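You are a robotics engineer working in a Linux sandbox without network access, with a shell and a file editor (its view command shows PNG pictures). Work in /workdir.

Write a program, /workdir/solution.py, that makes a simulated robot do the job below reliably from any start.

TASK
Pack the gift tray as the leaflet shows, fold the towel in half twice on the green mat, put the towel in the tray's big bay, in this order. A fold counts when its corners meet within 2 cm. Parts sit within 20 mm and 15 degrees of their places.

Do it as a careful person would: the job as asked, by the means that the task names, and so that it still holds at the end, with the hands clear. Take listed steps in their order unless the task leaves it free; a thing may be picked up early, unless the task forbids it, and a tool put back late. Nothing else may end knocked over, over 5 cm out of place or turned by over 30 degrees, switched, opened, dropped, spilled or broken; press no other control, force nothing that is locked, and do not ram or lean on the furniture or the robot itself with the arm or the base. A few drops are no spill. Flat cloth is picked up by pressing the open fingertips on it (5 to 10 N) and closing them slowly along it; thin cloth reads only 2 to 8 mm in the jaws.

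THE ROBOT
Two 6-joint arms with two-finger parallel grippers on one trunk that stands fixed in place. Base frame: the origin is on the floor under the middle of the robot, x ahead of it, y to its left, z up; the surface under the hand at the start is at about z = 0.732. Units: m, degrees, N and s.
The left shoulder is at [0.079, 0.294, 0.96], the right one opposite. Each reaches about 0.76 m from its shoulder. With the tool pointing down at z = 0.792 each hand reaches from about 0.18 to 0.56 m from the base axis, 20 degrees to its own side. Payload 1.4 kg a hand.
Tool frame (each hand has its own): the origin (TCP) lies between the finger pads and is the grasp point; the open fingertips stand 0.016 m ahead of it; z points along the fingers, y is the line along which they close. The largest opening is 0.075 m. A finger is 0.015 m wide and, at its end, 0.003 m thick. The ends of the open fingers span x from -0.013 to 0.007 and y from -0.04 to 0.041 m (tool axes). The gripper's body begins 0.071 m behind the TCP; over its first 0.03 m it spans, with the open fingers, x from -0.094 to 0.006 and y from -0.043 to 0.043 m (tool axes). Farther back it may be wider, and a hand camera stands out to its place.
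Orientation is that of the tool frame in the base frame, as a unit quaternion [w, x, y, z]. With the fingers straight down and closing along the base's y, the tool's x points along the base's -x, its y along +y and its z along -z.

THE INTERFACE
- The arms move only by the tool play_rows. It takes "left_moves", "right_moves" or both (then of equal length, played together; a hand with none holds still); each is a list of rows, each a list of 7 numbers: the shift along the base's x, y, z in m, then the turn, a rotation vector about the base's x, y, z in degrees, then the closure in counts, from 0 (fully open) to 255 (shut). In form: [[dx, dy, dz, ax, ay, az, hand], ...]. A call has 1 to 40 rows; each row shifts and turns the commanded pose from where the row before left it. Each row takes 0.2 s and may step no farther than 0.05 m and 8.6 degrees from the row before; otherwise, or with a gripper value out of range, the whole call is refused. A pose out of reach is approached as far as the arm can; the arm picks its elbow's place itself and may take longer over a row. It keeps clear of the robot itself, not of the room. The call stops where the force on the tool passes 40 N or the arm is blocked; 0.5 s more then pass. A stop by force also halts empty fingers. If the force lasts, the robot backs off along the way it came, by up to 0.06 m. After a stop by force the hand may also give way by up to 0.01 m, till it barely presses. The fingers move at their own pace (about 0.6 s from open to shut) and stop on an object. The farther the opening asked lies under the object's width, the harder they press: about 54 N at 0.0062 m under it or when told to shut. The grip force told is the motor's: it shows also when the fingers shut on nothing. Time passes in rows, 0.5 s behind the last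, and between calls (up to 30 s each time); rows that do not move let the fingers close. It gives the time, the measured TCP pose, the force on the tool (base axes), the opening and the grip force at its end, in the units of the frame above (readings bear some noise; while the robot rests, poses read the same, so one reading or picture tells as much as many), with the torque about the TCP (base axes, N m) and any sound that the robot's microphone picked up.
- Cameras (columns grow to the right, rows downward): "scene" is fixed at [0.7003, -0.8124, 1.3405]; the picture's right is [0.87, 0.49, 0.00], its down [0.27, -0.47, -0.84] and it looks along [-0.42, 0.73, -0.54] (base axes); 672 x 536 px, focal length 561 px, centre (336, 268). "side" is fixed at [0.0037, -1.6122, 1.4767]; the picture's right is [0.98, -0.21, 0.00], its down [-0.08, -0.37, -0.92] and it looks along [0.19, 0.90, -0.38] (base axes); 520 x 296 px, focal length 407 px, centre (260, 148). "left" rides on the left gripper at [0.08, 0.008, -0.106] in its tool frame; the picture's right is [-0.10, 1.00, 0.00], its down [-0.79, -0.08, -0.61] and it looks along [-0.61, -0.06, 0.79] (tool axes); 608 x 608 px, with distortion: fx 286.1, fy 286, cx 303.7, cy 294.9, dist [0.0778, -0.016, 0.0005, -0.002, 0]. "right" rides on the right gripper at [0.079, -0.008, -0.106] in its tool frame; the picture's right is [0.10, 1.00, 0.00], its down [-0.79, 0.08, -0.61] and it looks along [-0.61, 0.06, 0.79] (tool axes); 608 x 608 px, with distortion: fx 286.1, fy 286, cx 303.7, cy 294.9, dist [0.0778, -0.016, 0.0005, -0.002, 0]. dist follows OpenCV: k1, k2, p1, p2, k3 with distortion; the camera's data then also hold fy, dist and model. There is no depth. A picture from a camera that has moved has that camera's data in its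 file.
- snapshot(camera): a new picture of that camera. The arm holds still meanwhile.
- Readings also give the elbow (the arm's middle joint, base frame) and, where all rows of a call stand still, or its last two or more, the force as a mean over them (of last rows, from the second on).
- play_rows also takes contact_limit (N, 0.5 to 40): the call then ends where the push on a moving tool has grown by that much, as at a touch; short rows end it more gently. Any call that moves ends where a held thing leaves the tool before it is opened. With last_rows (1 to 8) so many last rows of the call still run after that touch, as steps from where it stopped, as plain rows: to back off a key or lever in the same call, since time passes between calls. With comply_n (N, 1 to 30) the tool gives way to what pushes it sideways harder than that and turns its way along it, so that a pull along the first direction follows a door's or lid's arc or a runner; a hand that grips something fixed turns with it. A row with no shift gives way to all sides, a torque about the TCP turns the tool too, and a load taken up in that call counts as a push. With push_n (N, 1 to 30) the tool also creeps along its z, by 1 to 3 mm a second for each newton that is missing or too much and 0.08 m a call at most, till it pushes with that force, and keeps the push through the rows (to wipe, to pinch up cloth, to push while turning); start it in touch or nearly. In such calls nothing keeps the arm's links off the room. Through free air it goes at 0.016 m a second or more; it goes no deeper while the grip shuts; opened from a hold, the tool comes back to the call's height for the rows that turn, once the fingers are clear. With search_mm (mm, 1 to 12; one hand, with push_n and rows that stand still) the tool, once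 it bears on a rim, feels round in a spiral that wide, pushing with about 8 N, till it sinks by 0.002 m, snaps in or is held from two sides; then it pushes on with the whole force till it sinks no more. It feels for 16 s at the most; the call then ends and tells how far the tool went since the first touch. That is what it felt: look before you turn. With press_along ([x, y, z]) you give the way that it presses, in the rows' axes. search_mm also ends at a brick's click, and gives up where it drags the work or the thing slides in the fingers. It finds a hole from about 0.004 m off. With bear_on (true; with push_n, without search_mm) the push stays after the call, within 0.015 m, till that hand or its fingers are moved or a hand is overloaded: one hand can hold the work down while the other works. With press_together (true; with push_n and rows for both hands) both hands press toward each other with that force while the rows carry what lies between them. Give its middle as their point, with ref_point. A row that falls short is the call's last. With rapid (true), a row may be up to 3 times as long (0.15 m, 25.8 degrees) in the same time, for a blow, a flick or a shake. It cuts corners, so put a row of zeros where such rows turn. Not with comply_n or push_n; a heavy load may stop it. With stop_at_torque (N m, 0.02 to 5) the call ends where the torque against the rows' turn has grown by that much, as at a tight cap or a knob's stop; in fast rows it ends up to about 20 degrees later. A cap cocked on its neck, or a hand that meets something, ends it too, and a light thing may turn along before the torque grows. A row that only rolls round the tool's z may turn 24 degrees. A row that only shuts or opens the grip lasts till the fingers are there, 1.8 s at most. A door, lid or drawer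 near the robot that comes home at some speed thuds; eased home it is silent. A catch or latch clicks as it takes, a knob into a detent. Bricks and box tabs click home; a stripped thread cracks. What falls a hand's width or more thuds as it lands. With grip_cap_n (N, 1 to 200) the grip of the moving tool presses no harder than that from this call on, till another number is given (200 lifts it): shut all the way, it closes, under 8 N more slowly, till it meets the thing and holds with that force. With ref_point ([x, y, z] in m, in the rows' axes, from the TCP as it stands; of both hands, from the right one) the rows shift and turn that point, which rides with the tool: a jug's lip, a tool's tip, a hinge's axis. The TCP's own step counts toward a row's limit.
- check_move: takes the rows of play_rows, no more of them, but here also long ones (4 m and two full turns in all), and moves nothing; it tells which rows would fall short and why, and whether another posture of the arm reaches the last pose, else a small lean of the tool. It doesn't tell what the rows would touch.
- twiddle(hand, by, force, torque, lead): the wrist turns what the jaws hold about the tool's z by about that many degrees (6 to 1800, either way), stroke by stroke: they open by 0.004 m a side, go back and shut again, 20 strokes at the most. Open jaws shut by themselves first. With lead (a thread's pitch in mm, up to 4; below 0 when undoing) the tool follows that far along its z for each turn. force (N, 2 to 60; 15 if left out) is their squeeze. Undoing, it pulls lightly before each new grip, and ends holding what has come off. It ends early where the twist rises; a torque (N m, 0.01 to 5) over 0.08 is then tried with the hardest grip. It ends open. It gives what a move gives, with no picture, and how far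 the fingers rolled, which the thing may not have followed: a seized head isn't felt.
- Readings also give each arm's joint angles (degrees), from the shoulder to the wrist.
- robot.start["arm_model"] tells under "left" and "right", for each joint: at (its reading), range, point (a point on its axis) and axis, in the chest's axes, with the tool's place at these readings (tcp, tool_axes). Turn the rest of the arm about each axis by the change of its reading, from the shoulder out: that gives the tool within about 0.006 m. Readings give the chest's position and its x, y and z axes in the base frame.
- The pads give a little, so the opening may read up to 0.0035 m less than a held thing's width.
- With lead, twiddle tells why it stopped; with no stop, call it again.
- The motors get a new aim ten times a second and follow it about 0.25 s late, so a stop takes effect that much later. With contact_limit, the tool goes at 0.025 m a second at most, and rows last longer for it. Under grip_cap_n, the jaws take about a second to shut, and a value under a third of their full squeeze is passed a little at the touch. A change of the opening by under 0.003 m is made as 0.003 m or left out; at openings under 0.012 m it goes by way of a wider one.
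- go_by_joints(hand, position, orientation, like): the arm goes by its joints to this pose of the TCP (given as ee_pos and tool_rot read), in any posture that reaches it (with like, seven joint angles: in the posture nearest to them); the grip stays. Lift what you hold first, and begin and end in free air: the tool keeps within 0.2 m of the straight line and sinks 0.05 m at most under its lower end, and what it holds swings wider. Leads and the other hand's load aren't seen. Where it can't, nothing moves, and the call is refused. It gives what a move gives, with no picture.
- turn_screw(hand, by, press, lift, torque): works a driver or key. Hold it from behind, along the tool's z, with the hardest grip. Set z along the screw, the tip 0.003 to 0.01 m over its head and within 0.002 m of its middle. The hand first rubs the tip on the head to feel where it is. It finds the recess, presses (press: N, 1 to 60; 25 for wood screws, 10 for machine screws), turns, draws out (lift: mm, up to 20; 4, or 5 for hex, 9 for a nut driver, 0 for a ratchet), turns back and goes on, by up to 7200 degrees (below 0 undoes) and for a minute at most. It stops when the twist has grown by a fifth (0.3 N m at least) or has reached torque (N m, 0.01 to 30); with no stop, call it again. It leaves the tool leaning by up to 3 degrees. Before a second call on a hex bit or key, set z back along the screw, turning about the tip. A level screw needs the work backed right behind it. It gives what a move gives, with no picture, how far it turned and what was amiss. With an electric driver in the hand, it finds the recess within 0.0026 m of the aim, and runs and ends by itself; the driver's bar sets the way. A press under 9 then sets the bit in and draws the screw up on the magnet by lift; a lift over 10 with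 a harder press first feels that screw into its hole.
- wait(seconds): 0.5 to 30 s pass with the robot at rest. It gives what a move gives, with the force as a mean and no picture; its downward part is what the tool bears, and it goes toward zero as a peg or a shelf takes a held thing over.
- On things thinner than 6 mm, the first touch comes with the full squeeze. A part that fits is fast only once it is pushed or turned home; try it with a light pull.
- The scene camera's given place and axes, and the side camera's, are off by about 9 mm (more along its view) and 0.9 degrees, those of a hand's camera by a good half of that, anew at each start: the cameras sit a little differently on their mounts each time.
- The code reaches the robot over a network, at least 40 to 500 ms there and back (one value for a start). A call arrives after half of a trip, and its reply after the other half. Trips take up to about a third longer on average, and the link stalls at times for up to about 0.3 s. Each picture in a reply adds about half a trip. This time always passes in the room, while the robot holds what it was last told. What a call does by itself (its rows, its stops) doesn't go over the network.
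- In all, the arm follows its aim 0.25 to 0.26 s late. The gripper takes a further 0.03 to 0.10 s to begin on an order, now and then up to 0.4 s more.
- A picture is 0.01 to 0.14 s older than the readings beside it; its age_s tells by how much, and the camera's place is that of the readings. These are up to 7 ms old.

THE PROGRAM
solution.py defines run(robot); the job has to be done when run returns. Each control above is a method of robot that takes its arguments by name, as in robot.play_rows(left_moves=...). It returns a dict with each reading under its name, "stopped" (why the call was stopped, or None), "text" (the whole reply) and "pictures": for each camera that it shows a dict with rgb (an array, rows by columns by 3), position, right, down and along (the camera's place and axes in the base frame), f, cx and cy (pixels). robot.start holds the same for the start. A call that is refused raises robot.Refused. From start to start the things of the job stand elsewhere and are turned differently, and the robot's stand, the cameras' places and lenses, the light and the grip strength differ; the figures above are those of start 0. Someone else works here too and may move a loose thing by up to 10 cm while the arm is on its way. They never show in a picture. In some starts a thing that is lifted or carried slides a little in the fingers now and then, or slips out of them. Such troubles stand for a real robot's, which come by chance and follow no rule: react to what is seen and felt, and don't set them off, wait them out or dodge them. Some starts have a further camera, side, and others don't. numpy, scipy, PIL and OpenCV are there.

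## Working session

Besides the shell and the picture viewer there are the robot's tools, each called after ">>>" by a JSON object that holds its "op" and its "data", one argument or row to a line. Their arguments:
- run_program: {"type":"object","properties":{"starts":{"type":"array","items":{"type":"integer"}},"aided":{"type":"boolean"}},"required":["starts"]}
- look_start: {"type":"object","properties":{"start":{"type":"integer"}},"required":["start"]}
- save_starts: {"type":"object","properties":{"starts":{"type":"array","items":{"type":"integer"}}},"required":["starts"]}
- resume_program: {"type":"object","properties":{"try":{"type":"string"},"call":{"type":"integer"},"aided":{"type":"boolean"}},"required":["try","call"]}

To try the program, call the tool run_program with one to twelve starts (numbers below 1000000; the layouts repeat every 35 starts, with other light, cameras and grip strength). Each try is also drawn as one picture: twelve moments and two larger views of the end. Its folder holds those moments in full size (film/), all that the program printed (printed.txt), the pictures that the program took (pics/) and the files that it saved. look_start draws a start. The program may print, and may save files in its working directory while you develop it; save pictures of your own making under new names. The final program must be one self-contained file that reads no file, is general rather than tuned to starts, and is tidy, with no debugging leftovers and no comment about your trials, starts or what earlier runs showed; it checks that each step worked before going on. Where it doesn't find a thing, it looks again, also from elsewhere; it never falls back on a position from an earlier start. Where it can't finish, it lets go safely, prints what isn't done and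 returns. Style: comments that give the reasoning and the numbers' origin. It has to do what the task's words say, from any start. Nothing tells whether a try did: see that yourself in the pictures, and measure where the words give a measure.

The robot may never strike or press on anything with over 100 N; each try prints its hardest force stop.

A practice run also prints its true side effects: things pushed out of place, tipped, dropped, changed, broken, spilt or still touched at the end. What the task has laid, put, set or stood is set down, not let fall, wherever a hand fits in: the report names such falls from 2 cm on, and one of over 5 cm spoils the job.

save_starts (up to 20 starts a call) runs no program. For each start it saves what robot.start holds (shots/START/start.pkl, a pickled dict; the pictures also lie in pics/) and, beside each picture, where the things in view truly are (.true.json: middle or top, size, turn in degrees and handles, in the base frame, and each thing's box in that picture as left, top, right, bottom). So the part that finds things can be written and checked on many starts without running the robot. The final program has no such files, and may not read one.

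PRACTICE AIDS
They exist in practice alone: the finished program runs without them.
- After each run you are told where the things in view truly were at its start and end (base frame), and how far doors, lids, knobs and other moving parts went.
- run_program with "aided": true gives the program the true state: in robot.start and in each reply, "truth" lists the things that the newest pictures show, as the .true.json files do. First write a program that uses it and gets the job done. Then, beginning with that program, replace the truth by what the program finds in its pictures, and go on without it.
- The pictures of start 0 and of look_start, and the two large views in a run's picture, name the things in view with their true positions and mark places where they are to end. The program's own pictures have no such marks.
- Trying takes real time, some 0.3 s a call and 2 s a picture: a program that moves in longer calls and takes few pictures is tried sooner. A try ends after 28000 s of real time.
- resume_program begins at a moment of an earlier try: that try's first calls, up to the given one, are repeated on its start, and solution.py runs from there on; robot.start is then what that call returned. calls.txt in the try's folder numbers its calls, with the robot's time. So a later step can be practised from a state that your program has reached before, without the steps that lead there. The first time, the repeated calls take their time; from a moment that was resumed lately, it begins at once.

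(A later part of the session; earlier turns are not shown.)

```bash
cd /workdir; cat src/b_calib.py
```

```text
# ---------------------------------------------------------------------------------------------
# Pictures
# ---------------------------------------------------------------------------------------------

def sample(image, pixels):
    """Bilinear values of an image at a two-dimensional array of pixel positions."""
    pixels = pixels.astype(np.float32)
    return cv2.remap(image, pixels[..., 0], pixels[..., 1], cv2.INTER_LINEAR,
                     borderMode=cv2.BORDER_CONSTANT)


def disc(radius):
    return cv2.getStructuringElement(cv2.MORPH_ELLIPSE, (2 * radius + 1, 2 * radius + 1))


def grown(mask, radius):
    return cv2.dilate(mask.astype(np.uint8), disc(radius)) > 0


def opened(mask, radius):
    return cv2.morphologyEx(mask.astype(np.uint8), cv2.MORPH_OPEN, disc(radius)) > 0


def fill_hull(image, pixels, value):
    hull = cv2.convexHull(np.round(np.clip(pixels, -2000, 4000) * 16).astype(np.int32))
    cv2.fillConvexPoly(image, hull, value, cv2.LINE_8, 4)


def outline_points(colours, inside, outside, least_area):
    """Points, to a fraction of a pixel, where a region of one kind borders on another."""
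    inside = opened(inside, 1).astype(np.uint8)
    height, width = inside.shape
    steps = np.arange(-4, 4.01, 0.5)
    found = [np.zeros((0, 2))]
    for contour in cv2.findContours(inside, cv2.RETR_LIST, cv2.CHAIN_APPROX_NONE)[0]:
        if cv2.contourArea(contour) < least_area:
            continue
        points = contour[:, 0].astype(float)
        along = unit(np.roll(points, -5, 0) - np.roll(points, 5, 0))
        points, normals = points[::3], np.c_[-along[::3, 1], along[::3, 0]]
        keep = (points.min(1) > 7) & (points[:, 0] < width - 8) & (points[:, 1] < height - 8)
        beside = np.round(points + 5 * normals).astype(int)
        keep[keep] = outside[beside[keep, 1], beside[keep, 0]]
        points, normals = points[keep], normals[keep]
        if not len(points):
            continue
        # The edge lies where the share of the inner colour along the normal adds up to.
        values = sample(colours, points[:, None] + normals[:, None] * steps[:, None])
        outer = values[:, -2:].mean(1)
        step = values[:, :2].mean(1) - outer
        share = np.einsum("nkc,nc->nk", values - outer[:, None], step)
        share = np.clip(share / ((step ** 2).sum(1)[:, None] + 1e-6), 0, 1)
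        found.append(points + normals * (share.sum(1) * 0.5 - 4.25)[:, None])
    return np.vstack(found)


class View:
    """One picture with its lens and its place; for a hand camera also the arm's state."""

    def __init__(self, picture, hand=None, joints=None, slack=None, opening=None):
        self.rgb = picture["rgb"]
        self.height, self.width = self.rgb.shape[:2]
        self.focus = np.array([picture["f"], picture.get("fy", picture["f"])], float)
        self.centre = np.array([picture["cx"], picture["cy"]], float)
        self.distortion = np.array(picture.get("dist", np.zeros(5)), float)
        u, _, v = np.linalg.svd(np.array([picture[k] for k in ("right", "down", "along")]).T)
        self.camera = pose(picture["position"], u @ v)
        self.hand, self.joints, self.slack, self.opening = hand, joints, slack, opening
        self.tool = None
        self.clear = np.ones((self.height, self.width), bool)    # not hidden by the own hand

    def classify(self, gains):
        """Sort the pixels by colour shares, which shade and exposure leave alone."""
        self.colours = cv2.GaussianBlur(self.rgb.astype(np.float32), (0, 0), 1.0)
        self.colours = self.colours * gains.astype(np.float32) + 4     # 4 calms the dark pixels
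        self.brightness = self.colours.sum(2)
        self.shares = self.colours / self.brightness[..., None]
        r, g, b = np.moveaxis(self.shares, 2, 0)
        self.green = (g - r > 0.04) & (g - b > 0.02)
        self.wood = (g - b > 0.075) & (r - g > 0.035)
        self.table = (r - g > 0.05) & (g - b < 0.045)
        self.blue = (b - r > 0.07) & (b > g)

    def pixels_of(self, local):
        """Pixels of points in the camera's frame; those behind it land far outside."""
        x, y = np.moveaxis(local[..., :2] / np.maximum(local[..., 2:], 1e-4), -1, 0)
        k1, k2, p1, p2, k3 = self.distortion
        r2 = np.minimum(x * x + y * y, 2.6)      # the lens model ends at the picture's corners
        radial = 1 + r2 * (k1 + r2 * (k2 + r2 * k3))
        xc, yc = np.clip(x, -1.6, 1.6), np.clip(y, -1.6, 1.6)
        bent = np.stack([x * radial + 2 * p1 * xc * yc + p2 * (r2 + 2 * xc * xc),
                         y * radial + p1 * (r2 + 2 * yc * yc) + 2 * p2 * xc * yc], -1)
        return bent * self.focus + self.centre

    def project(self, points):
        return self.pixels_of((np.asarray(points, float) - self.camera[:3, 3]) @ self.camera[:3, :3])

    def depths(self, points):
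        return (np.asarray(points, float) - self.camera[:3, 3]) @ self.camera[:3, 2]

    def rays(self, pixels):
        """Directions through pixels, in the camera's frame, scaled to a depth of 1."""
        pixels = np.asarray(pixels, float).reshape(-1, 2)
        rays = np.c_[(pixels - self.centre) / self.focus, np.ones(len(pixels))]
        for _ in range(6):
            rays[:, :2] += (pixels - self.pixels_of(rays)) / self.focus / 1.1
        return rays

    def on_plane(self, pixels, z):
        rays = self.rays(pixels) @ self.camera[:3, :3].T
        depth = (z - self.camera[2, 3]) / np.minimum(rays[:, 2:], -1e-3)
        return self.camera[:3, 3] + rays * depth

    def mask_hand(self, mount):
        """Mark what the fingers and the gripper's body hide."""
        hidden = np.zeros((self.height, self.width), np.uint8)
        to_camera = inverse(mount)
        for side in (-1, 1):
            finger = self.pixels_of(carry(to_camera, finger_points(self.opening, side)))
            for first in range(0, len(finger) - 1, 3):
                fill_hull(hidden, finger[first:first + 4].reshape(-1, 2), 1)
        # Everything below the fingers' bases in the picture is the gripper, or of no use.
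        edge = [(FINGER_NEAR_X, y, -0.053) for y in np.linspace(-0.11, 0.11, 12)]
        below = np.vstack([self.pixels_of(carry(to_camera, edge)),
                           [(2 * self.width, 2 * self.height), (-self.width, 2 * self.height)]])
        cv2.fillPoly(hidden, [np.round(below).astype(np.int32)], 1)
        self.clear = ~grown(hidden, 3)

    def fixture_edges(self):
        """Rays along the outlines of the mat and of the tray."""
        table = self.table & self.clear
        mat = outline_points(self.colours, self.green & self.clear, table, 300)
        tray = outline_points(self.colours, self.wood & self.clear,
                              table | (self.green & self.clear), 3000)
        return self.rays(mat), self.rays(tray)


class Grid:
    """A map of the table top as an array with x along its rows and y along its columns."""

    def __init__(self, low, high, cell):
        self.low, self.cell = np.array(low, float), cell
        xs, ys = (np.arange(a, b, cell) for a, b in zip(low, high))
        self.points = np.stack(np.meshgrid(xs, ys, indexing="ij"), -1)
        self.shape = self.points.shape[:2]

    def lookup(self, view, z):
        """The pixel of every cell at height z."""
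        return view.project(np.dstack([self.points, np.full(self.shape, z)]))

    def gather(self, views, z, layer):
        """Per cell, the sum over the views of layer(view) where the cell is in sight."""
        return sum(sample((layer(view) * view.clear).astype(np.float32), self.lookup(view, z))
                   for view in views)

    def index(self, points):
        cells = np.round((np.asarray(points)[..., :2] - self.low) / self.cell).astype(int)
        return (np.clip(cells[..., 0], 0, self.shape[0] - 1),
                np.clip(cells[..., 1], 0, self.shape[1] - 1))

    def local(self, frame):
        """The cells' x and y in a frame that lies flat."""
        return (self.points - frame[:2, 3]) @ frame[:2, :2]


TABLE_GRID = Grid((0.0, -0.95), (1.0, 0.85), 0.005)


def find_rectangle(evidence, half):
    """The place (x, y, yaw) of a rectangle of known size that covers the most evidence."""
    reach = int(np.linalg.norm(half) / TABLE_GRID.cell) + 1
    offsets = np.stack(np.mgrid[-reach:reach + 1, -reach:reach + 1], -1) * TABLE_GRID.cell
    best = (-math.inf, None)
    for yaw in range(-88, 92, 4):
        inside = (np.abs(offsets @ rot_z(yaw)[:2, :2]) <= half).all(-1).astype(np.float32)
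        score = cv2.filter2D(np.clip(evidence, -1, 1), -1, inside / inside.sum(),
                             borderType=cv2.BORDER_CONSTANT)
        cell = np.unravel_index(score.argmax(), score.shape)
        if score[cell] > best[0]:
            best = (score[cell], np.append(TABLE_GRID.points[cell], yaw))
    return best[1]


# ---------------------------------------------------------------------------------------------
# Calibration
# ---------------------------------------------------------------------------------------------

# Per arm: joint offsets (degrees), sag (degrees per N m), turn (degrees) and shift (mm) of its
# base, turn and shift of the camera on its mount. Typical values and spreads of this robot:
OFFSET, SAG, BASE_TURN, BASE_SHIFT = slice(0, 6), slice(6, 12), slice(12, 15), slice(15, 18)
MOUNT_TURN, MOUNT_SHIFT, MOUNT = slice(18, 21), slice(21, 24), slice(18, 24)
ARM_TYPICAL = np.array([0] * 6 + [0, 0.04, 0.1, 0.65, 1.0, 0] + [0, -0.8, 0] + [0] * 9, float)
ARM_SPREAD = np.array([0.8, 1.2, 1.2, 2.5, 2.0, 1.2] + [0.01, 0.08, 0.15, 0.5, 0.6, 0.5]
                      + [0.3, 0.5, 0.3] + [8, 4, 4] + [0.6] * 3 + [5, 5, 9], float)
BACKLASH = np.array([0.12, 0.07, 0.03, 0.02, 0.04, 0.03])    # degrees that a joint trails
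JOINT_SCATTER = 0.06    # degrees per joint that this model leaves unexplained
EDGE_NOISE = 1.2        # px; far above the scatter, as neighbouring edge points err together


def nominal_mount(hand):
    """The hand camera's pose in the tool frame, as the robot's description gives it."""
    side = MIRROR[hand]
    along = unit(np.array([-0.609, 0.060 * side, 0.791]))
    right = unit(np.cross(along, np.cross([0.098 * side, 0.995, 0.0], along)))
    return pose((0.0795, -0.0077 * side, -0.1063), np.c_[right, np.cross(along, right), along])


def moved_mount(hand, change):
    mount = nominal_mount(hand)
    return pose(mount[:3, 3] + change[3:] * 1e-3, rotation(change[:3]) @ mount[:3, :3])


def fit_mount(hand, views):
    """Find the camera on its mount from the outline of the open fingers in its own pictures.

    Averaged over the views, the background is a coloured blur and the fingers stay dark grey.
    Returns the mount's turn and shift, and their covariance.
    """
    view = views[0]
    image = np.mean([3 * v.colours.max(2) - 2 * v.colours.min(2) for v in views], axis=0)
    image = np.log(image).astype(np.float32)
    starts, ends = [], []
    for side in (-1, 1):
        finger = finger_points(OPEN, side)
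        # Round the silhouette: up the near outer edge, over the tip, down the far inner edge.
        line = np.vstack([finger[10::-1, 0], finger[:1, 3], finger[:7, 2]])[::side]
        for a, b in zip(line, line[1:]):
            count = 1 + int(np.linalg.norm(b - a) / 0.002)
            starts += [a + (b - a) * (k + 0.4) / count for k in range(count)]
            ends += [a + (b - a) * (k + 0.6) / count for k in range(count)]

    def outline(change):
        to_camera = inverse(moved_mount(hand, change))
        a, b = (view.pixels_of(carry(to_camera, points)) for points in (starts, ends))
        along = unit(b - a)
        return (a + b) / 2, np.c_[-along[:, 1], along[:, 0]]

    def contrast(shift):
        points, normals = outline(np.r_[0, 0, 0, shift])
        values = sample(image, points[:, None] + normals[:, None] * np.array([[-4], [4]]))
        return np.clip(values[:, 1] - values[:, 0], -0.5, 0.5).mean()

    # The mount is mostly off along the view, so search that way farthest.
    axes = nominal_mount(hand)[:3, :3]
    shifts = itertools.product(np.arange(-15, 16, 2.5), np.arange(-15, 16, 2.5), range(-28, 29, 4))
    change = np.r_[0, 0, 0, max((axes @ shift for shift in shifts), key=contrast)]
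    prior = np.diag(ARM_SPREAD[MOUNT] ** -2)
    for reach in (7, 5, 3, 2, 2):
        points, normals = outline(change)
        steps = np.arange(-reach, reach + 0.01, 0.5)
        rise = np.diff(np.exp(sample(image, points[:, None] + normals[:, None] * steps[:, None])))
        weights = np.maximum(rise - 0.4 * rise.max(1, keepdims=True), 0) + 1e-9
        misses = weights @ (steps[1:] - 0.25) / weights.sum(1)
        slopes = np.array([((outline(change + 0.01 * e)[0] - points) * normals).sum(1) / 0.01
                           for e in np.eye(6)]).T
        trust = 1 / (1 + (2 * misses / reach) ** 2) / 2.0 ** 2
        information = slopes.T @ (slopes * trust[:, None]) + prior
        change = change + np.linalg.solve(information, slopes.T @ (trust * misses) - prior @ change)
    return change, np.linalg.inv(information)


def outline_misses(camera, rays, place, half, heights):
    """By how many pixels rays pass outside the silhouette of an upright box at (x, y, yaw)."""
    rays = rays @ camera[:3, :3].T
    sides = []
    for z in heights:
        depth = (z - camera[2, 3]) / np.minimum(rays[:, 2:], -1e-3)
        local = (camera[:2, 3] + rays[:, :2] * depth - place[:2]) @ rot_z(place[2])[:2, :2]
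        sides.append(np.c_[local - half, -local - half] / depth)
    return 286 * np.min(sides, axis=0).max(1)


class Calibration:
    """What is known of both arms' errors and of where the mat and the tray lie.

    Every picture that shows their outlines refines it, as in a Kalman filter.
    """
    ARM = {"left": slice(0, 24), "right": slice(24, 48)}
    MAT, TRAY = slice(48, 51), slice(51, 54)      # x and y in mm, yaw in degrees

    def __init__(self):
        self.state = np.r_[ARM_TYPICAL, ARM_TYPICAL, np.zeros(6)]
        self.covariance = np.diag(np.r_[ARM_SPREAD, ARM_SPREAD, [40, 40, 8] * 2] ** 2)

    def place(self, which):
        return self.state[which] * (1e-3, 1e-3, 1)

    @property
    def mat(self):
        x, y, yaw = self.place(self.MAT)
        return flat_pose(x, y, MAT_Z, yaw)

    @property
    def tray(self):
        x, y, yaw = self.place(self.TRAY)
        return flat_pose(x, y, TRAY_FLOOR_Z, yaw)

    def reset(self, which, values, covariance):
        self.state[which] = values
        self.covariance[which, :] = self.covariance[:, which] = 0
        self.covariance[which, which] = covariance

    def set_mount(self, hand, change, covariance):
        first = self.ARM[hand].start
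        self.reset(slice(first + MOUNT.start, first + MOUNT.stop), change, covariance)

    def mount(self, hand):
        return moved_mount(hand, self.state[self.ARM[hand]][MOUNT])

    def base(self, hand):
        errors = self.state[self.ARM[hand]]
        turn = rotation(errors[BASE_TURN])
        return pose(ARM_BASE[hand] - turn @ ARM_BASE[hand] + errors[BASE_SHIFT] * 1e-3, turn)

    def joint_errors(self, hand, joints):
        errors = self.state[self.ARM[hand]]
        return errors[OFFSET] + errors[SAG] * gravity_torques(*arm_chain(hand, joints))

    def true_tool(self, hand, joints, slack=0.0):
        """Where the tool truly is at these joint readings."""
        true_joints = joints + self.joint_errors(hand, joints) + slack
        return self.base(hand) @ arm_chain(hand, true_joints)[0]

    def rough_joints(self, hand, tools):
        """For an array of tool poses, the joint readings, leaving out the arm's sag."""
        return solve_arm(hand, inverse(self.base(hand)) @ tools) - self.state[self.ARM[hand]][OFFSET]

    def joints_for(self, hand, tool):
        """The joint readings at which the tool truly has this pose; NaN if it is out of reach."""
        joints = self.rough_joints(hand, tool)
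        if np.isnan(joints).any():
            return joints
        return joints - self.state[self.ARM[hand]][SAG] * gravity_torques(*arm_chain(hand, joints))

    def locate(self, view, scatter=0.0):
        view.tool = self.true_tool(view.hand, view.joints, view.slack + scatter)
        view.camera = view.tool @ self.mount(view.hand)

    def camera_slopes(self, view):
        """How each error of the arm turns (degrees) and shifts (mm) the view's camera."""
        chain = arm_chain(view.hand, view.joints)

        def turns(axes, points):
            return np.c_[axes, np.cross(axes, view.camera[:3, 3] - points) * math.radians(1e3)].T

        def shifts(axes):
            return np.c_[np.zeros((3, 3)), axes].T

        joints, tool = turns(chain[2], chain[1]), view.tool[:3, :3].T
        return np.hstack([joints, joints * gravity_torques(*chain),
                          turns(np.eye(3), ARM_BASE[view.hand]), shifts(np.eye(3)),
                          turns(tool, view.camera[:3, 3]), shifts(tool)])

    def misses(self, view, edges, change=np.zeros(12)):
        """Misses of the mat's and the tray's outline, after a change of camera and places."""
        camera = pose(view.camera[:3, 3] + change[3:6] * 1e-3,
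                      rotation(change[:3]) @ view.camera[:3, :3])
        mat, tray = (self.place(which) + step * (1e-3, 1e-3, 1)
                     for which, step in ((self.MAT, change[6:9]), (self.TRAY, change[9:])))
        return (outline_misses(camera, edges[0], mat, MAT_HALF, [MAT_Z]),
                outline_misses(camera, edges[1], tray, TRAY_HALF, [TABLE_Z, TRAY_TOP_Z]))

    def refine(self, views, tolerances):
        """Fit the state to the outlines in the views, with ever tighter tolerances (px).

        Returns the remaining misses on the mat and on the tray.
        """
        edges = [view.fixture_edges() for view in views]
        size = len(self.state)
        before = np.r_[self.state, np.zeros(6 * len(views))]
        prior = np.eye(len(before)) / JOINT_SCATTER ** 2
        prior[:size, :size] = np.linalg.inv(self.covariance)
        estimate = before.copy()
        for tolerance in tolerances:
            information, pull = prior.copy(), prior @ (before - estimate)
            for k, view in enumerate(views):
                own = slice(size + 6 * k, size + 6 * k + 6)
                self.locate(view, estimate[own])
                misses = np.concatenate(self.misses(view, edges[k]))
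                slopes = np.array([np.concatenate(self.misses(view, edges[k], 0.01 * e)) - misses
                                   for e in np.eye(12)]).T / 0.01
                trust = 1 / (1 + (misses / tolerance) ** 2) ** 2
                trust /= max(EDGE_NOISE, tolerance / 2) ** 2
                link = np.zeros((12, len(before)))
                link[:6, self.ARM[view.hand]] = self.camera_slopes(view)
                link[:6, own] = link[:6, self.ARM[view.hand]][:, OFFSET]
                link[6:, self.MAT.start:size] = np.eye(6)
                information += link.T @ (slopes.T @ (slopes * trust[:, None])) @ link
                pull -= link.T @ (slopes.T @ (trust * misses))
            estimate = estimate + np.linalg.solve(information, pull)
            self.state = estimate[:size].copy()
        self.covariance = np.linalg.inv(information)[:size, :size]
        for k, view in enumerate(views):
            self.locate(view, estimate[size + 6 * k:size + 6 * k + 6])
        misses = [self.misses(view, edge) for view, edge in zip(views, edges)]
        return [np.abs(np.concatenate(kind)) for kind in zip(*misses)]
```

```bash
cd /workdir; cat src/c_parts.py src/d_space.py
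```

```text
# ---------------------------------------------------------------------------------------------
# The parts: shapes (mm), grips, and their places as the leaflet shows them
# ---------------------------------------------------------------------------------------------

def rounded_box(half_x, half_y, low, high, radius):
    directions = unit(np.array([d for d in itertools.product((0, 1), repeat=3) if any(d)], float))
    corner = np.array([half_x, half_y, (high - low) / 2]) - radius + radius * directions
    return np.vstack([corner * signs for signs in itertools.product((-1, 1), repeat=3)]) + (
        0, 0, (low + high) / 2)


def turned_shape(*profile):
    """A body of revolution from (radius, height) pairs."""
    angles = np.radians(np.arange(0, 360, 15))
    return np.vstack([np.c_[r * np.cos(angles), r * np.sin(angles), np.full(len(angles), z)]
                      for r, z in profile])


# The right slide, toe towards +x, measured from its silhouettes. The sole: x, right and left edge.
SOLE = np.array([(-94.5, -6, 6), (-91, -17, 17), (-84, -23, 23), (-72, -26.5, 27), (-55, -28, 28.5),
                 (-35, -28.5, 28.5), (-15, -31.5, 30.5), (10, -35, 35), (33, -37.5, 37.5),
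                 (55, -35.5, 37), (70, -30.5, 33.5), (82, -22.5, 28), (90, -12, 21), (94.5, 1, 12)])
# Its side: height, and how far it is drawn in there.
SOLE_SIDE = np.array([(0, 4.5), (5, 1.5), (12, 0), (19, 0.5), (24, 3.5)])
# The strap's rear and front arch: x and y of the right foot, of the left foot, x and z of the top.
STRAP = np.array([(-17, -31, -17, 31, -13, 62), (58, -34, 52, 36, 47, 44)])


def slide_pieces(side):
    pieces = []
    for rows in (SOLE[:6], SOLE[5:8], SOLE[7:]):       # the waist is hollow, each stretch convex
        pieces.append(np.array([(x * (1 - inset / 94.5), y, z) for x, right, left in rows
                                for z, inset in SOLE_SIDE
                                for y in (right + inset * (left - right) / 56,
                                          left - inset * (left - right) / 56)]))
    across = (1 - np.cos(np.radians(np.arange(0, 181, 15)))) / 2
    rise = np.sin(np.radians(np.arange(0, 181, 15)))
    arches = []
    for x0, y0, x1, y1, top_x, top_z in STRAP:
        xs = x0 + (x1 - x0) * across
        arches.append(np.c_[xs + (top_x - (x0 + x1) / 2) * rise, y0 + (y1 - y0) * across,
                            20 + (top_z - 20) * rise ** 0.8])
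    return [("blue", piece * (1, side, 1)) for piece in pieces + [np.vstack(arches)]]


PINCH = np.array([0.0, 0.0, 0.010])       # 6 to 8 mm from the fingertip, whichever way it is tilted
WIDEST_GRIP = 0.069
# A hand that cannot stand square to a part takes it askew; the closing jaws then turn the part.
SKEWS, SKEW_COST = (0, -12, 12, -24, 24), 0.5


class Part:
    """A thing to be packed: convex pieces of one colour each, listed from the bottom up.

    A pinch is (x, y, z, heading of the hand, cost); `turns` are the turns about the vertical
    that leave the part looking as the leaflet shows it; `place` is its (x, y) in the tray.
    """

    def __init__(self, name, pieces, pinches, turns, place):
        self.name, self.turns = name, turns
        self.pieces = [(colour, corners * 1e-3) for colour, corners in pieces]
        self.corners = np.vstack([corners for _, corners in self.pieces])
        self.middle = (self.corners.min(0) + self.corners.max(0)) / 2
        self.place = np.array(place) * 1e-3
        self.faces = [spatial.ConvexHull(corners).equations for _, corners in self.pieces]
        cloud = box_surface(self.corners.min(0), self.corners.max(0), 0.012)
        self.surface = np.unique(self.corners[spatial.cKDTree(self.corners).query(cloud)[1]], axis=0)
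        # A grip is the tool's pose in the part's frame: a pinch, with the hand turned by any
        # angle about the line along which it closes.
        tilts = np.array([pose(-tool_axes(0, tilt) @ PINCH, tool_axes(0, tilt)) for tilt in range(-180, 180, 3)])
        self.grips = np.vstack([flat_pose(x * 1e-3, y * 1e-3, z * 1e-3, heading) @ tilts
                                for x, y, z, heading, _ in pinches])
        self.grip_costs = np.repeat([pinch[-1] for pinch in pinches], len(tilts))
        self.pose = None         # None while it is not known where the part lies

    def solids(self, frame=None):
        return [carry(self.pose if frame is None else frame, corners) for _, corners in self.pieces]

    @functools.lru_cache(maxsize=None)
    def width(self, grip):
        """The opening at which the pads meet the part; infinite if more than the pads would."""
        tool = self.grips[grip]
        body, pads = carry(tool, GRIPPER_POINTS), carry(tool, hand_points(0.0)[len(GRIPPER_POINTS):] * (1, 0, 1))
        extent = 0.0
        for faces in self.faces:
            if (body @ faces[:, :3].T + faces[:, 3]).max(1).min() < 0.002:
                return math.inf
            # Where the lines through the pads, along which they close, enter and leave the piece.
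            slopes = faces[:, :3] @ tool[:3, 1] + 1e-9
            cuts = -(pads @ faces[:, :3].T + faces[:, 3]) / slopes
            low, high = cuts[:, slopes < 0].max(1), cuts[:, slopes > 0].min(1)
            extent = max(extent, np.max(np.maximum(-low, high), where=low < high, initial=0.0))
        return 2 * extent if 2 * extent <= WIDEST_GRIP else math.inf


def box_pinches(half_x, half_y, heights):
    """Across the length or the width, at the middle or, to reach further, nearer one end."""
    pinches = []
    for heading, along in ((0, half_x), (90, half_y), (180, half_x), (270, half_y)):
        for share, (z, cost), skew in itertools.product((0, 0.35, 0.65), heights, SKEWS):
            x, y, _ = rot_z(heading) @ (-share * along, 0, 0)
            pinches.append((x, y, z, heading + skew, cost + 5 * share + abs(skew) * SKEW_COST))
    return pinches


def make_parts():
    """The parts in the leaflet's order. The tray's x points from the slides' heels to their toes."""
    # A slide is held by its sole, as near the strap (and its centre of weight) as the hand fits.
    waist = [(x, 0, 14, heading + skew, abs(x + 26) / 12 + abs(skew) * SKEW_COST)
             for x in (-10, -18, -26, -36, -48, -60, -72) for heading in (0, 180) for skew in SKEWS]
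    waist += [(18, 0, 42, heading, 6) for heading in (90, 270)]
    soap = [("white", rounded_box(30, 21, 0, 26, 4.5)), ("blue", rounded_box(28, 11.5, 25.6, 26, 0))]
    brush = [("red", rounded_box(30, 17, 0, 12, 3)), ("cream", rounded_box(26, 13.5, 12, 26, 0))]
    bottle = [("yellow", turned_shape((15, 0), (16, 1), (16, 52), (10, 59))),
              ("white", turned_shape((10, 59), (10, 73)))]
    round_body = [(0, 0, z, heading, cost) for z, cost in ((45, 0), (30, 1))
                  for heading in range(0, 360, 15)]
    return [Part("left slide", slide_pieces(-1), waist, [0], (-30, -50)),
            Part("right slide", slide_pieces(1), waist, [0], (-30, -134)),
            Part("soap", soap, box_pinches(30, 21, ((14, 0), (20, 0.5))), [90, 270], (102, -43)),
            Part("brush", brush, box_pinches(30, 17, ((11, 0),)), [90, 270], (102, -114)),
            Part("bottle", bottle, round_body, range(0, 360, 15), (102, -157))]


# ---------------------------------------------------------------------------------------------
# Free space
# ---------------------------------------------------------------------------------------------

# The gripper's body and its camera (tool axes), each with 3 mm to spare.
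GRIPPER_POINTS = np.vstack([box_surface((-0.097, -0.046, -0.104), (0.009, 0.046, -0.055), 0.018),
                            box_surface((0.065, -0.026, -0.131), (0.105, 0.026, -0.093), 0.014)])
# The wrist's motors and the links are 34 mm in radius at most; balls of 44 mm stand in for them.
LINK_BALL = 0.044 * unit(box_surface((-1, -1, -1), (1, 1, 1), 1.5))


@functools.lru_cache(maxsize=None)
def hand_points(opening):
    """Points on the fingers and the gripper, in the tool frame."""
    levels = np.arange(FINGERTIP_Z, -0.072, -0.003)
    points = [GRIPPER_POINTS]
    for side in (-1, 1):
        corners = finger_points(opening, side).reshape(len(FINGER_Z), -1)
        corners = np.array([np.interp(-levels, -FINGER_Z, column) for column in corners.T])
        corners = corners.T.reshape(-1, 4, 3)
        points += [corners.reshape(-1, 3), corners[::2, :2].mean(1), corners[::2, 2:].mean(1)]
    return np.vstack(points)


def link_points(hand, joints):
    """Points around the forearm and the wrist."""
    tool, points, axes = arm_chain(hand, joints)
    elbow, pitch, wrist = points[2:5]
    outward = -MIRROR[hand] * axes[4]       # the fifth joint's housing juts out this way
    centres = [elbow + (pitch - elbow) * share for share in (0, 0.25, 0.5, 0.75)]
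    centres += [pitch + 0.012 * axes[3], pitch - 0.012 * axes[3], wrist,
                wrist + 0.04 * tool[:3, 2], wrist + 0.075 * outward]
    return (np.array(centres)[:, None] + LINK_BALL).reshape(-1, 3)


FINE_GRID = Grid((0.1, -0.8), (0.9, 0.75), 0.001)
TALL = 2.0
# The platform on which the arms stand, and their feet, as far as the robot keeps clear of them.
ROBOT_SOLIDS = [box_corners((0.0, -0.43, 0.79), (0.165, 0.43, 0.85)),
                box_corners((0.0, 0.24, 0.85), (0.135, 0.36, 1.0)),
                box_corners((0.0, -0.36, 0.85), (0.135, -0.24, 1.0))]
# The tray's floor, its four walls and its two dividers (mm, from the middle of its floor).
TRAY_SOLIDS = [box_corners(low, high) * 1e-3 for low, high in (
    ((-135, -185, -5), (135, 185, 0)),
    ((-135, -185, 0), (-130, 185, 31)), ((130, -185, 0), (135, 185, 31)),
    ((-135, -185, 0), (135, -180, 31)), ((-135, 180, 0), (135, 185, 31)),
    ((-135, -4.5, 0), (135, 0, 31)), ((70, -185, 0), (74, 0, 31)))]
TOWEL_HALF = np.array([0.131, 0.191])
TOWEL_Z = 0.7365


class Space:
    """The room as a map of heights, with convex solids standing in it."""

    def __init__(self, ground, solids):
        self.heights = ground.copy()
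        for corners in solids:
            low, high = FINE_GRID.index(corners.min(0)), FINE_GRID.index(corners.max(0))
            window = np.s_[low[0]:high[0] + 1, low[1]:high[1] + 1]
            cells = FINE_GRID.points[window]
            covered = np.zeros(cells.shape[:2], np.uint8)
            fill_hull(covered, (corners[:, :2] - cells[0, 0])[:, ::-1] / FINE_GRID.cell, 1)
            faces = spatial.ConvexHull(corners).equations
            faces = faces[faces[:, 2] > 0.1]
            tops = (-(cells @ faces[:, :2].T + faces[:, 3]) / faces[:, 2]).min(-1)
            self.heights[window] = np.maximum(self.heights[window], covered * tops)
        self.widened = {}

    def headroom(self, points, margin):
        """How far the lowest of the points stays above whatever is within `margin` of it."""
        if margin not in self.widened:
            self.widened[margin] = cv2.dilate(self.heights, disc(round(margin / FINE_GRID.cell)))
        return (points[..., 2] - self.widened[margin][FINE_GRID.index(points)]).min()
```

```bash
cd /workdir; cat src/e_arms.py src/f_survey.py
```

```text
# ---------------------------------------------------------------------------------------------
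# Moving the arms
# ---------------------------------------------------------------------------------------------

ROW_SHIFT, ROW_TURN = 0.040, 7.0     # per row at full pace, safely under 0.05 m and 8.6 degrees
TRAVEL_MARGIN = 0.010                # the hand trails its path by about this much at full pace


def joint_line(*corners):
    """Joint angles along straight lines between the corners, at most 2 degrees apart."""
    return np.vstack([np.linspace(a, b, 2 + int(np.abs(b - a).max() / 2))
                      for a, b in zip(corners, corners[1:])])


def pose_line(*corners):
    """Poses along straight lines between the corners, at most 8 mm and 3 degrees apart."""
    poses = [corners[0]]
    for a, b in zip(corners, corners[1:]):
        distance, angle = gap(a, b)
        count = 1 + int(max(distance / 0.008, angle / 3))
        poses += [blend(a, b, k / count) for k in range(1, count + 1)]
    return poses


class Arms:
    """Both arms, commanded in true coordinates.

    Every move is reckoned from where the readings put the arm, so errors of tracking never add up.
    """

    def __init__(self, robot):
        self.robot = robot
        self.calibration = Calibration()
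        self.joints, self.opening, self.force = {}, {}, {}
        self.slack = {hand: np.zeros(6) for hand in HANDS}
        self.asked_opening = {hand: OPEN for hand in HANDS}
        self.gains = {hand: np.ones(3) for hand in HANDS}      # each camera's white balance
        self.read(robot.start)

    def read(self, reply):
        for hand in HANDS:
            joints = np.delete(reply[hand + "_joint angles"], 2)
            moved = joints - self.joints.get(hand, joints)
            self.slack[hand] = np.where(abs(moved) > 0.25, -BACKLASH * np.sign(moved), self.slack[hand])
            self.joints[hand] = joints
            self.opening[hand] = reply[hand + "_gripper_width"]
            self.force[hand] = np.array(reply[hand + "_contact_force"])

    def tool(self, hand):
        return self.calibration.true_tool(hand, self.joints[hand], self.slack[hand])

    def reach(self, hand, tools, room=1.0):
        """The joint angles along a run of tool poses; None if the arm cannot follow it."""
        path = []
        for tool in tools:
            joints = self.calibration.joints_for(hand, tool)
            if joint_room(joints) < room or (path and np.abs(joints - path[-1]).max() > 60):
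                return None
            path.append(joints)

    def headroom(self, hand, joints, space, margin, opening, load=()):
        """How far the arm, and a load given in tool axes, stay above things within the margin."""
        tool = self.calibration.true_tool(hand, joints)
        links = carry(tool @ inverse(arm_chain(hand, joints)[0]), link_points(hand, joints))
        own = np.vstack([hand_points(round(opening, 3)), np.reshape(load, (-1, 3))])
        return space.headroom(np.vstack([carry(tool, own), links]), margin)

    def is_free(self, hand, path, space, opening, load=()):
        """Whether a path keeps its distance, which may shrink within 6 degrees of its ends."""
        from_ends = np.minimum(np.abs(path - path[0]).max(1), np.abs(path - path[-1]).max(1))
        for k in np.argsort(np.arange(len(path)) % 5, kind="stable"):     # coarse first
            margin = TRAVEL_MARGIN if from_ends[k] > 6 else 0.0
            if from_ends[k] > 1 and self.headroom(hand, path[k], space, margin, opening, load) < margin:
                return False
        return True

    def send(self, poses, openings, **options):
        """Play rows through the given poses (as the robot reads them); tells why it stopped."""
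        rows = {}
        for hand, run in poses.items():
            closures = np.interp(openings[hand], (0, OPEN), (255, 0))
            rows[hand] = [[*map(float, b[:3, 3] - a[:3, 3]),
                           *map(float, rotation_vector(b[:3, :3] @ a[:3, :3].T)), round(closure)]
                          for a, b, closure in zip(run, run[1:], map(float, closures))]
            self.asked_opening[hand] = openings[hand][-1]
        for first in range(0, max(map(len, rows.values())), 40):
            reply = self.robot.play_rows(
                **{hand + "_moves": rows[hand][first:first + 40] for hand in rows}, **options)
            self.read(reply)
            if reply["stopped"]:
                return reply["stopped"]
        return None

    def follow(self, paths, pace=1.0, opening=None, **options):
        """Follow joint paths of equal length, starting and ending gently."""
        paths = {hand: np.vstack([self.joints[hand], path]) for hand, path in paths.items()}
        steps = []
        for hand, path in paths.items():
            poses = [arm_chain(hand, joints)[0] for joints in path]
            gaps = np.array([gap(a, b) for a, b in zip(poses, poses[1:])])
            steps.append((gaps / (ROW_SHIFT, ROW_TURN)).max(1) / pace + 1e-9)
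        progress = np.r_[0, np.max(steps, axis=0).cumsum()]
        rows = np.r_[0, 0.5, np.ones(int(progress[-1])), 0.5, 0].cumsum()    # a last row to settle
        rows *= progress[-1] / rows[-1]
        poses, openings = {}, {}
        for hand, path in paths.items():
            joints = np.array([np.interp(rows, progress, column) for column in path.T]).T
            poses[hand] = [arm_chain(hand, row)[0] for row in joints]
            openings[hand] = [self.asked_opening[hand] if opening is None else opening] * (len(rows) - 1)
        return self.send(poses, openings, **options)

    def move(self, runs, pace=0.5, **options):
        """Take each tool in a straight line through its poses; tells why it stopped."""
        count = max(len(pose_line(self.tool(hand), run[0])) for hand, run in runs.items())
        paths = {}
        for hand, run in runs.items():
            lead_in = [blend(self.tool(hand), run[0], k / count) for k in range(1, count)]
            paths[hand] = self.reach(hand, lead_in + list(run), room=-3.0)
            if paths[hand] is None:
                raise Trouble(f"the {hand} arm cannot reach where it should go")
        return self.follow(paths, pace, **options)

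    def settle(self, hand, goal, tolerance=0.001, tries=3, **options):
        """Go straight to a pose, and go on while friction leaves the tool short of it."""
        for _ in range(tries):
            distance, angle = gap(self.tool(hand), goal)
            if distance < tolerance and angle < 1.5:
                break
            stopped = self.move({hand: [goal]}, **options)
            if stopped:
                return stopped
        return None

    def grip(self, hands, opening, rows=1, **options):
        """Change the opening over a number of rows while the hands stand still."""
        return self.send({hand: [np.eye(4)] * (rows + 1) for hand in hands},
                         {hand: np.linspace(self.asked_opening[hand], opening, rows + 1)[1:]
                          for hand in hands}, **options)

    def route(self, hand, goal, space, opening):
        """A free joint path to the goal: straight if possible, else with the arm drawn up."""
        start = self.joints[hand]

        def raised(joints, angle):
            joints = joints + np.array([0, -1.0, 0.3, 0.4, 0, 0]) * angle
            return np.clip(joints, JOINT_RANGE[:, 0] + 2, JOINT_RANGE[:, 1] - 2)

        detours = [[]] + [[raised((start + goal) / 2, angle)] for angle in (8, 16)]
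        detours += [[raised(start, angle), raised(goal, angle)] for angle in (8, 16, 28)]
        detours += [[raised(start, angle), PARKED[hand], raised(goal, angle)] for angle in (8, 20)]
        paths = (joint_line(start, *detour, goal) for detour in detours)
        return next((path for path in paths if self.is_free(hand, path, space, opening)), None)

    def travel(self, hand, goal, space, opening=OPEN):
        """Take the empty hand through free air to these joint angles."""
        if np.abs(goal - self.joints[hand]).max() < 1 and abs(opening - self.opening[hand]) < 0.004:
            return
        path = self.route(hand, goal, space, max(opening, self.opening[hand]))
        if path is None:
            raise Trouble(f"the {hand} arm finds no free way")
        if self.follow({hand: path}, opening=opening):
            raise Trouble(f"the {hand} arm was stopped on its way")

    def picture(self, hand):
        view = View(self.robot.snapshot(camera=hand)["pictures"][hand], hand, self.joints[hand],
                    self.slack[hand], self.opening[hand])
        return self.prepare(view)

    def prepare(self, view):
        view.classify(self.gains[view.hand])
        view.mask_hand(self.calibration.mount(view.hand))
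        self.calibration.locate(view)
        return view


def posture(hand, x, y, z, heading, tilt, bank):
    return solve_arm(hand, pose((x, y, z), tool_axes(heading, tilt, bank)))


# Out of the other arm's way and high above everything, in front of the own shoulder.
PARKED = {"left": posture("left", 0.29, 0.31, 0.97, 0, 5, 0),
          "right": posture("right", 0.28, -0.42, 0.97, -25, 5, 0)}

# Where the arms look from before anything is known (x, y, z, heading, tilt, bank): high and near
# the robot. Together these views cover the table and turn every joint both ways.
SURVEY = {"left": [(0.42, 0.30, 1.02, 25, 25, 0), (0.44, 0.20, 1.00, -10, 25, 0),
                   (0.48, 0.29, 0.93, -35, 15, -10), (0.45, 0.06, 0.86, -65, 25, -20),
                   (0.23, 0.03, 0.87, -10, 15, -10), (0.34, 0.20, 1.00, -45, 40, 5),
                   (0.23, 0.23, 0.87, 5, -25, -20), (0.30, 0.26, 0.97, 30, 0, 0)],
          "right": [(0.42, -0.15, 1.00, 10, 25, 0), (0.46, 0.00, 0.98, 95, 35, 0),
                    (0.32, -0.21, 0.92, 95, 10, -30), (0.34, -0.33, 0.87, 70, 30, 15),
                    (0.42, -0.54, 0.90, 35, 15, 0), (0.40, -0.42, 1.00, -15, 20, 0),
                    (0.30, -0.24, 0.88, -65, -5, 30)]}


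# ---------------------------------------------------------------------------------------------
# Getting to know the workplace
# ---------------------------------------------------------------------------------------------

MAT_COLOUR = np.array([77.0, 111.0, 88.0])     # the mat in white light: every camera's reference
COARSE_TO_FINE = (30, 30, 20, 15, 10, 6, 4, 3, 2, 1.5, 1, 1, 1)
LEAFLET_SLOPE = 2.5      # rise over run; the leaflet leans back further than that


def look_around(arms, places):
    views = []
    for hand in HANDS:
        for place in places[hand]:
            if arms.follow({hand: joint_line(arms.joints[hand], posture(hand, *place))}):
                raise Trouble(f"the {hand} arm was stopped while looking around")
            views.append(arms.picture(hand))
        arms.follow({hand: joint_line(arms.joints[hand], PARKED[hand])})
    return views


def calibrate(arms, views):
    """Calibrate from scratch on these views; tells whether mat and tray were found and fit."""
    calibration = arms.calibration = Calibration()
    for hand in HANDS:
        own = [view for view in views if view.hand == hand]
        green = np.vstack([view.colours[opened(view.green & view.clear, 2)] for view in own])
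        if len(green) < 2000:
            return False
        arms.gains[hand] = arms.gains[hand] * MAT_COLOUR / np.median(green, axis=0)
        calibration.set_mount(hand, *fit_mount(hand, own))
        for view in own:
            arms.prepare(view)
    mat = find_rectangle(TABLE_GRID.gather(views, MAT_Z, lambda v: 1.0 * v.green - v.table), MAT_HALF)
    tray = find_rectangle(TABLE_GRID.gather(views, 0.75, lambda v: 1.0 * v.wood - v.table - v.green),
                          TRAY_HALF)
    calibration.state[Calibration.MAT] = mat * (1e3, 1e3, 1)
    calibration.state[Calibration.TRAY] = tray * (1e3, 1e3, 1)
    return all(len(misses) > 200 and np.median(misses) < 0.8
               for misses in calibration.refine(views, COARSE_TO_FINE))


def map_ground(views, calibration, solids):
    """Heights of the table and of what stands tall around the work: the wall and the leaflet.

    A place is free where some view shows the table, the mat or one of the known solids behind it.
    """
    layers = {}
    for view in views:
        layer = opened(view.table | view.green, 2).astype(np.uint8)
        for corners in solids:
            if view.depths(corners).min() > 0.03:
                fill_hull(layer, view.project(corners), 1)
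        layers[view] = layer

    def seen_free(z):
        return TABLE_GRID.gather(views, z, layers.get) > 0.5

    free = seen_free(TABLE_Z) | (np.abs(TABLE_GRID.local(calibration.mat)) < MAT_HALF).all(-1)
    free |= (np.abs(TABLE_GRID.local(calibration.tray)) < TRAY_HALF).all(-1)
    free = ~opened(~free, 8)      # gaps under 8 cm across are small things, or glare
    labels = ndimage.label(free)[0]
    free = labels == labels[TABLE_GRID.index(calibration.mat[:3, 3])]
    xs = TABLE_GRID.points[..., 0]
    walled = free.sum(0) < 20
    free |= xs < calibration.mat[0, 3] - MAT_HALF[0] / 2
    heights = TABLE_Z + LEAFLET_SLOPE * (xs - np.maximum.accumulate(xs * free, axis=0))
    heights[:, walled] = TALL
    for z in (0.78, 0.83):
        heights = np.where(seen_free(z), np.minimum(heights, z), heights)
    return heights[TABLE_GRID.index(FINE_GRID.points)].astype(np.float32)


def survey(arms):
    """Look around and calibrate. Returns the views."""
    arms.follow({"right": joint_line(arms.joints["right"], PARKED["right"])})
    arms.follow({"left": joint_line(arms.joints["left"], PARKED["left"])})
    views = look_around(arms, SURVEY)
    if not calibrate(arms, views):
        # Look again, from a little higher and with the hands turned.
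        views = look_around(arms, {hand: [(x, y, z + 0.02, heading - 10, tilt, bank)
                                          for x, y, z, heading, tilt, bank in SURVEY[hand]]
                                   for hand in HANDS})
        if not calibrate(arms, views):
            raise Trouble("the mat and the tray were not found")
    return views
```

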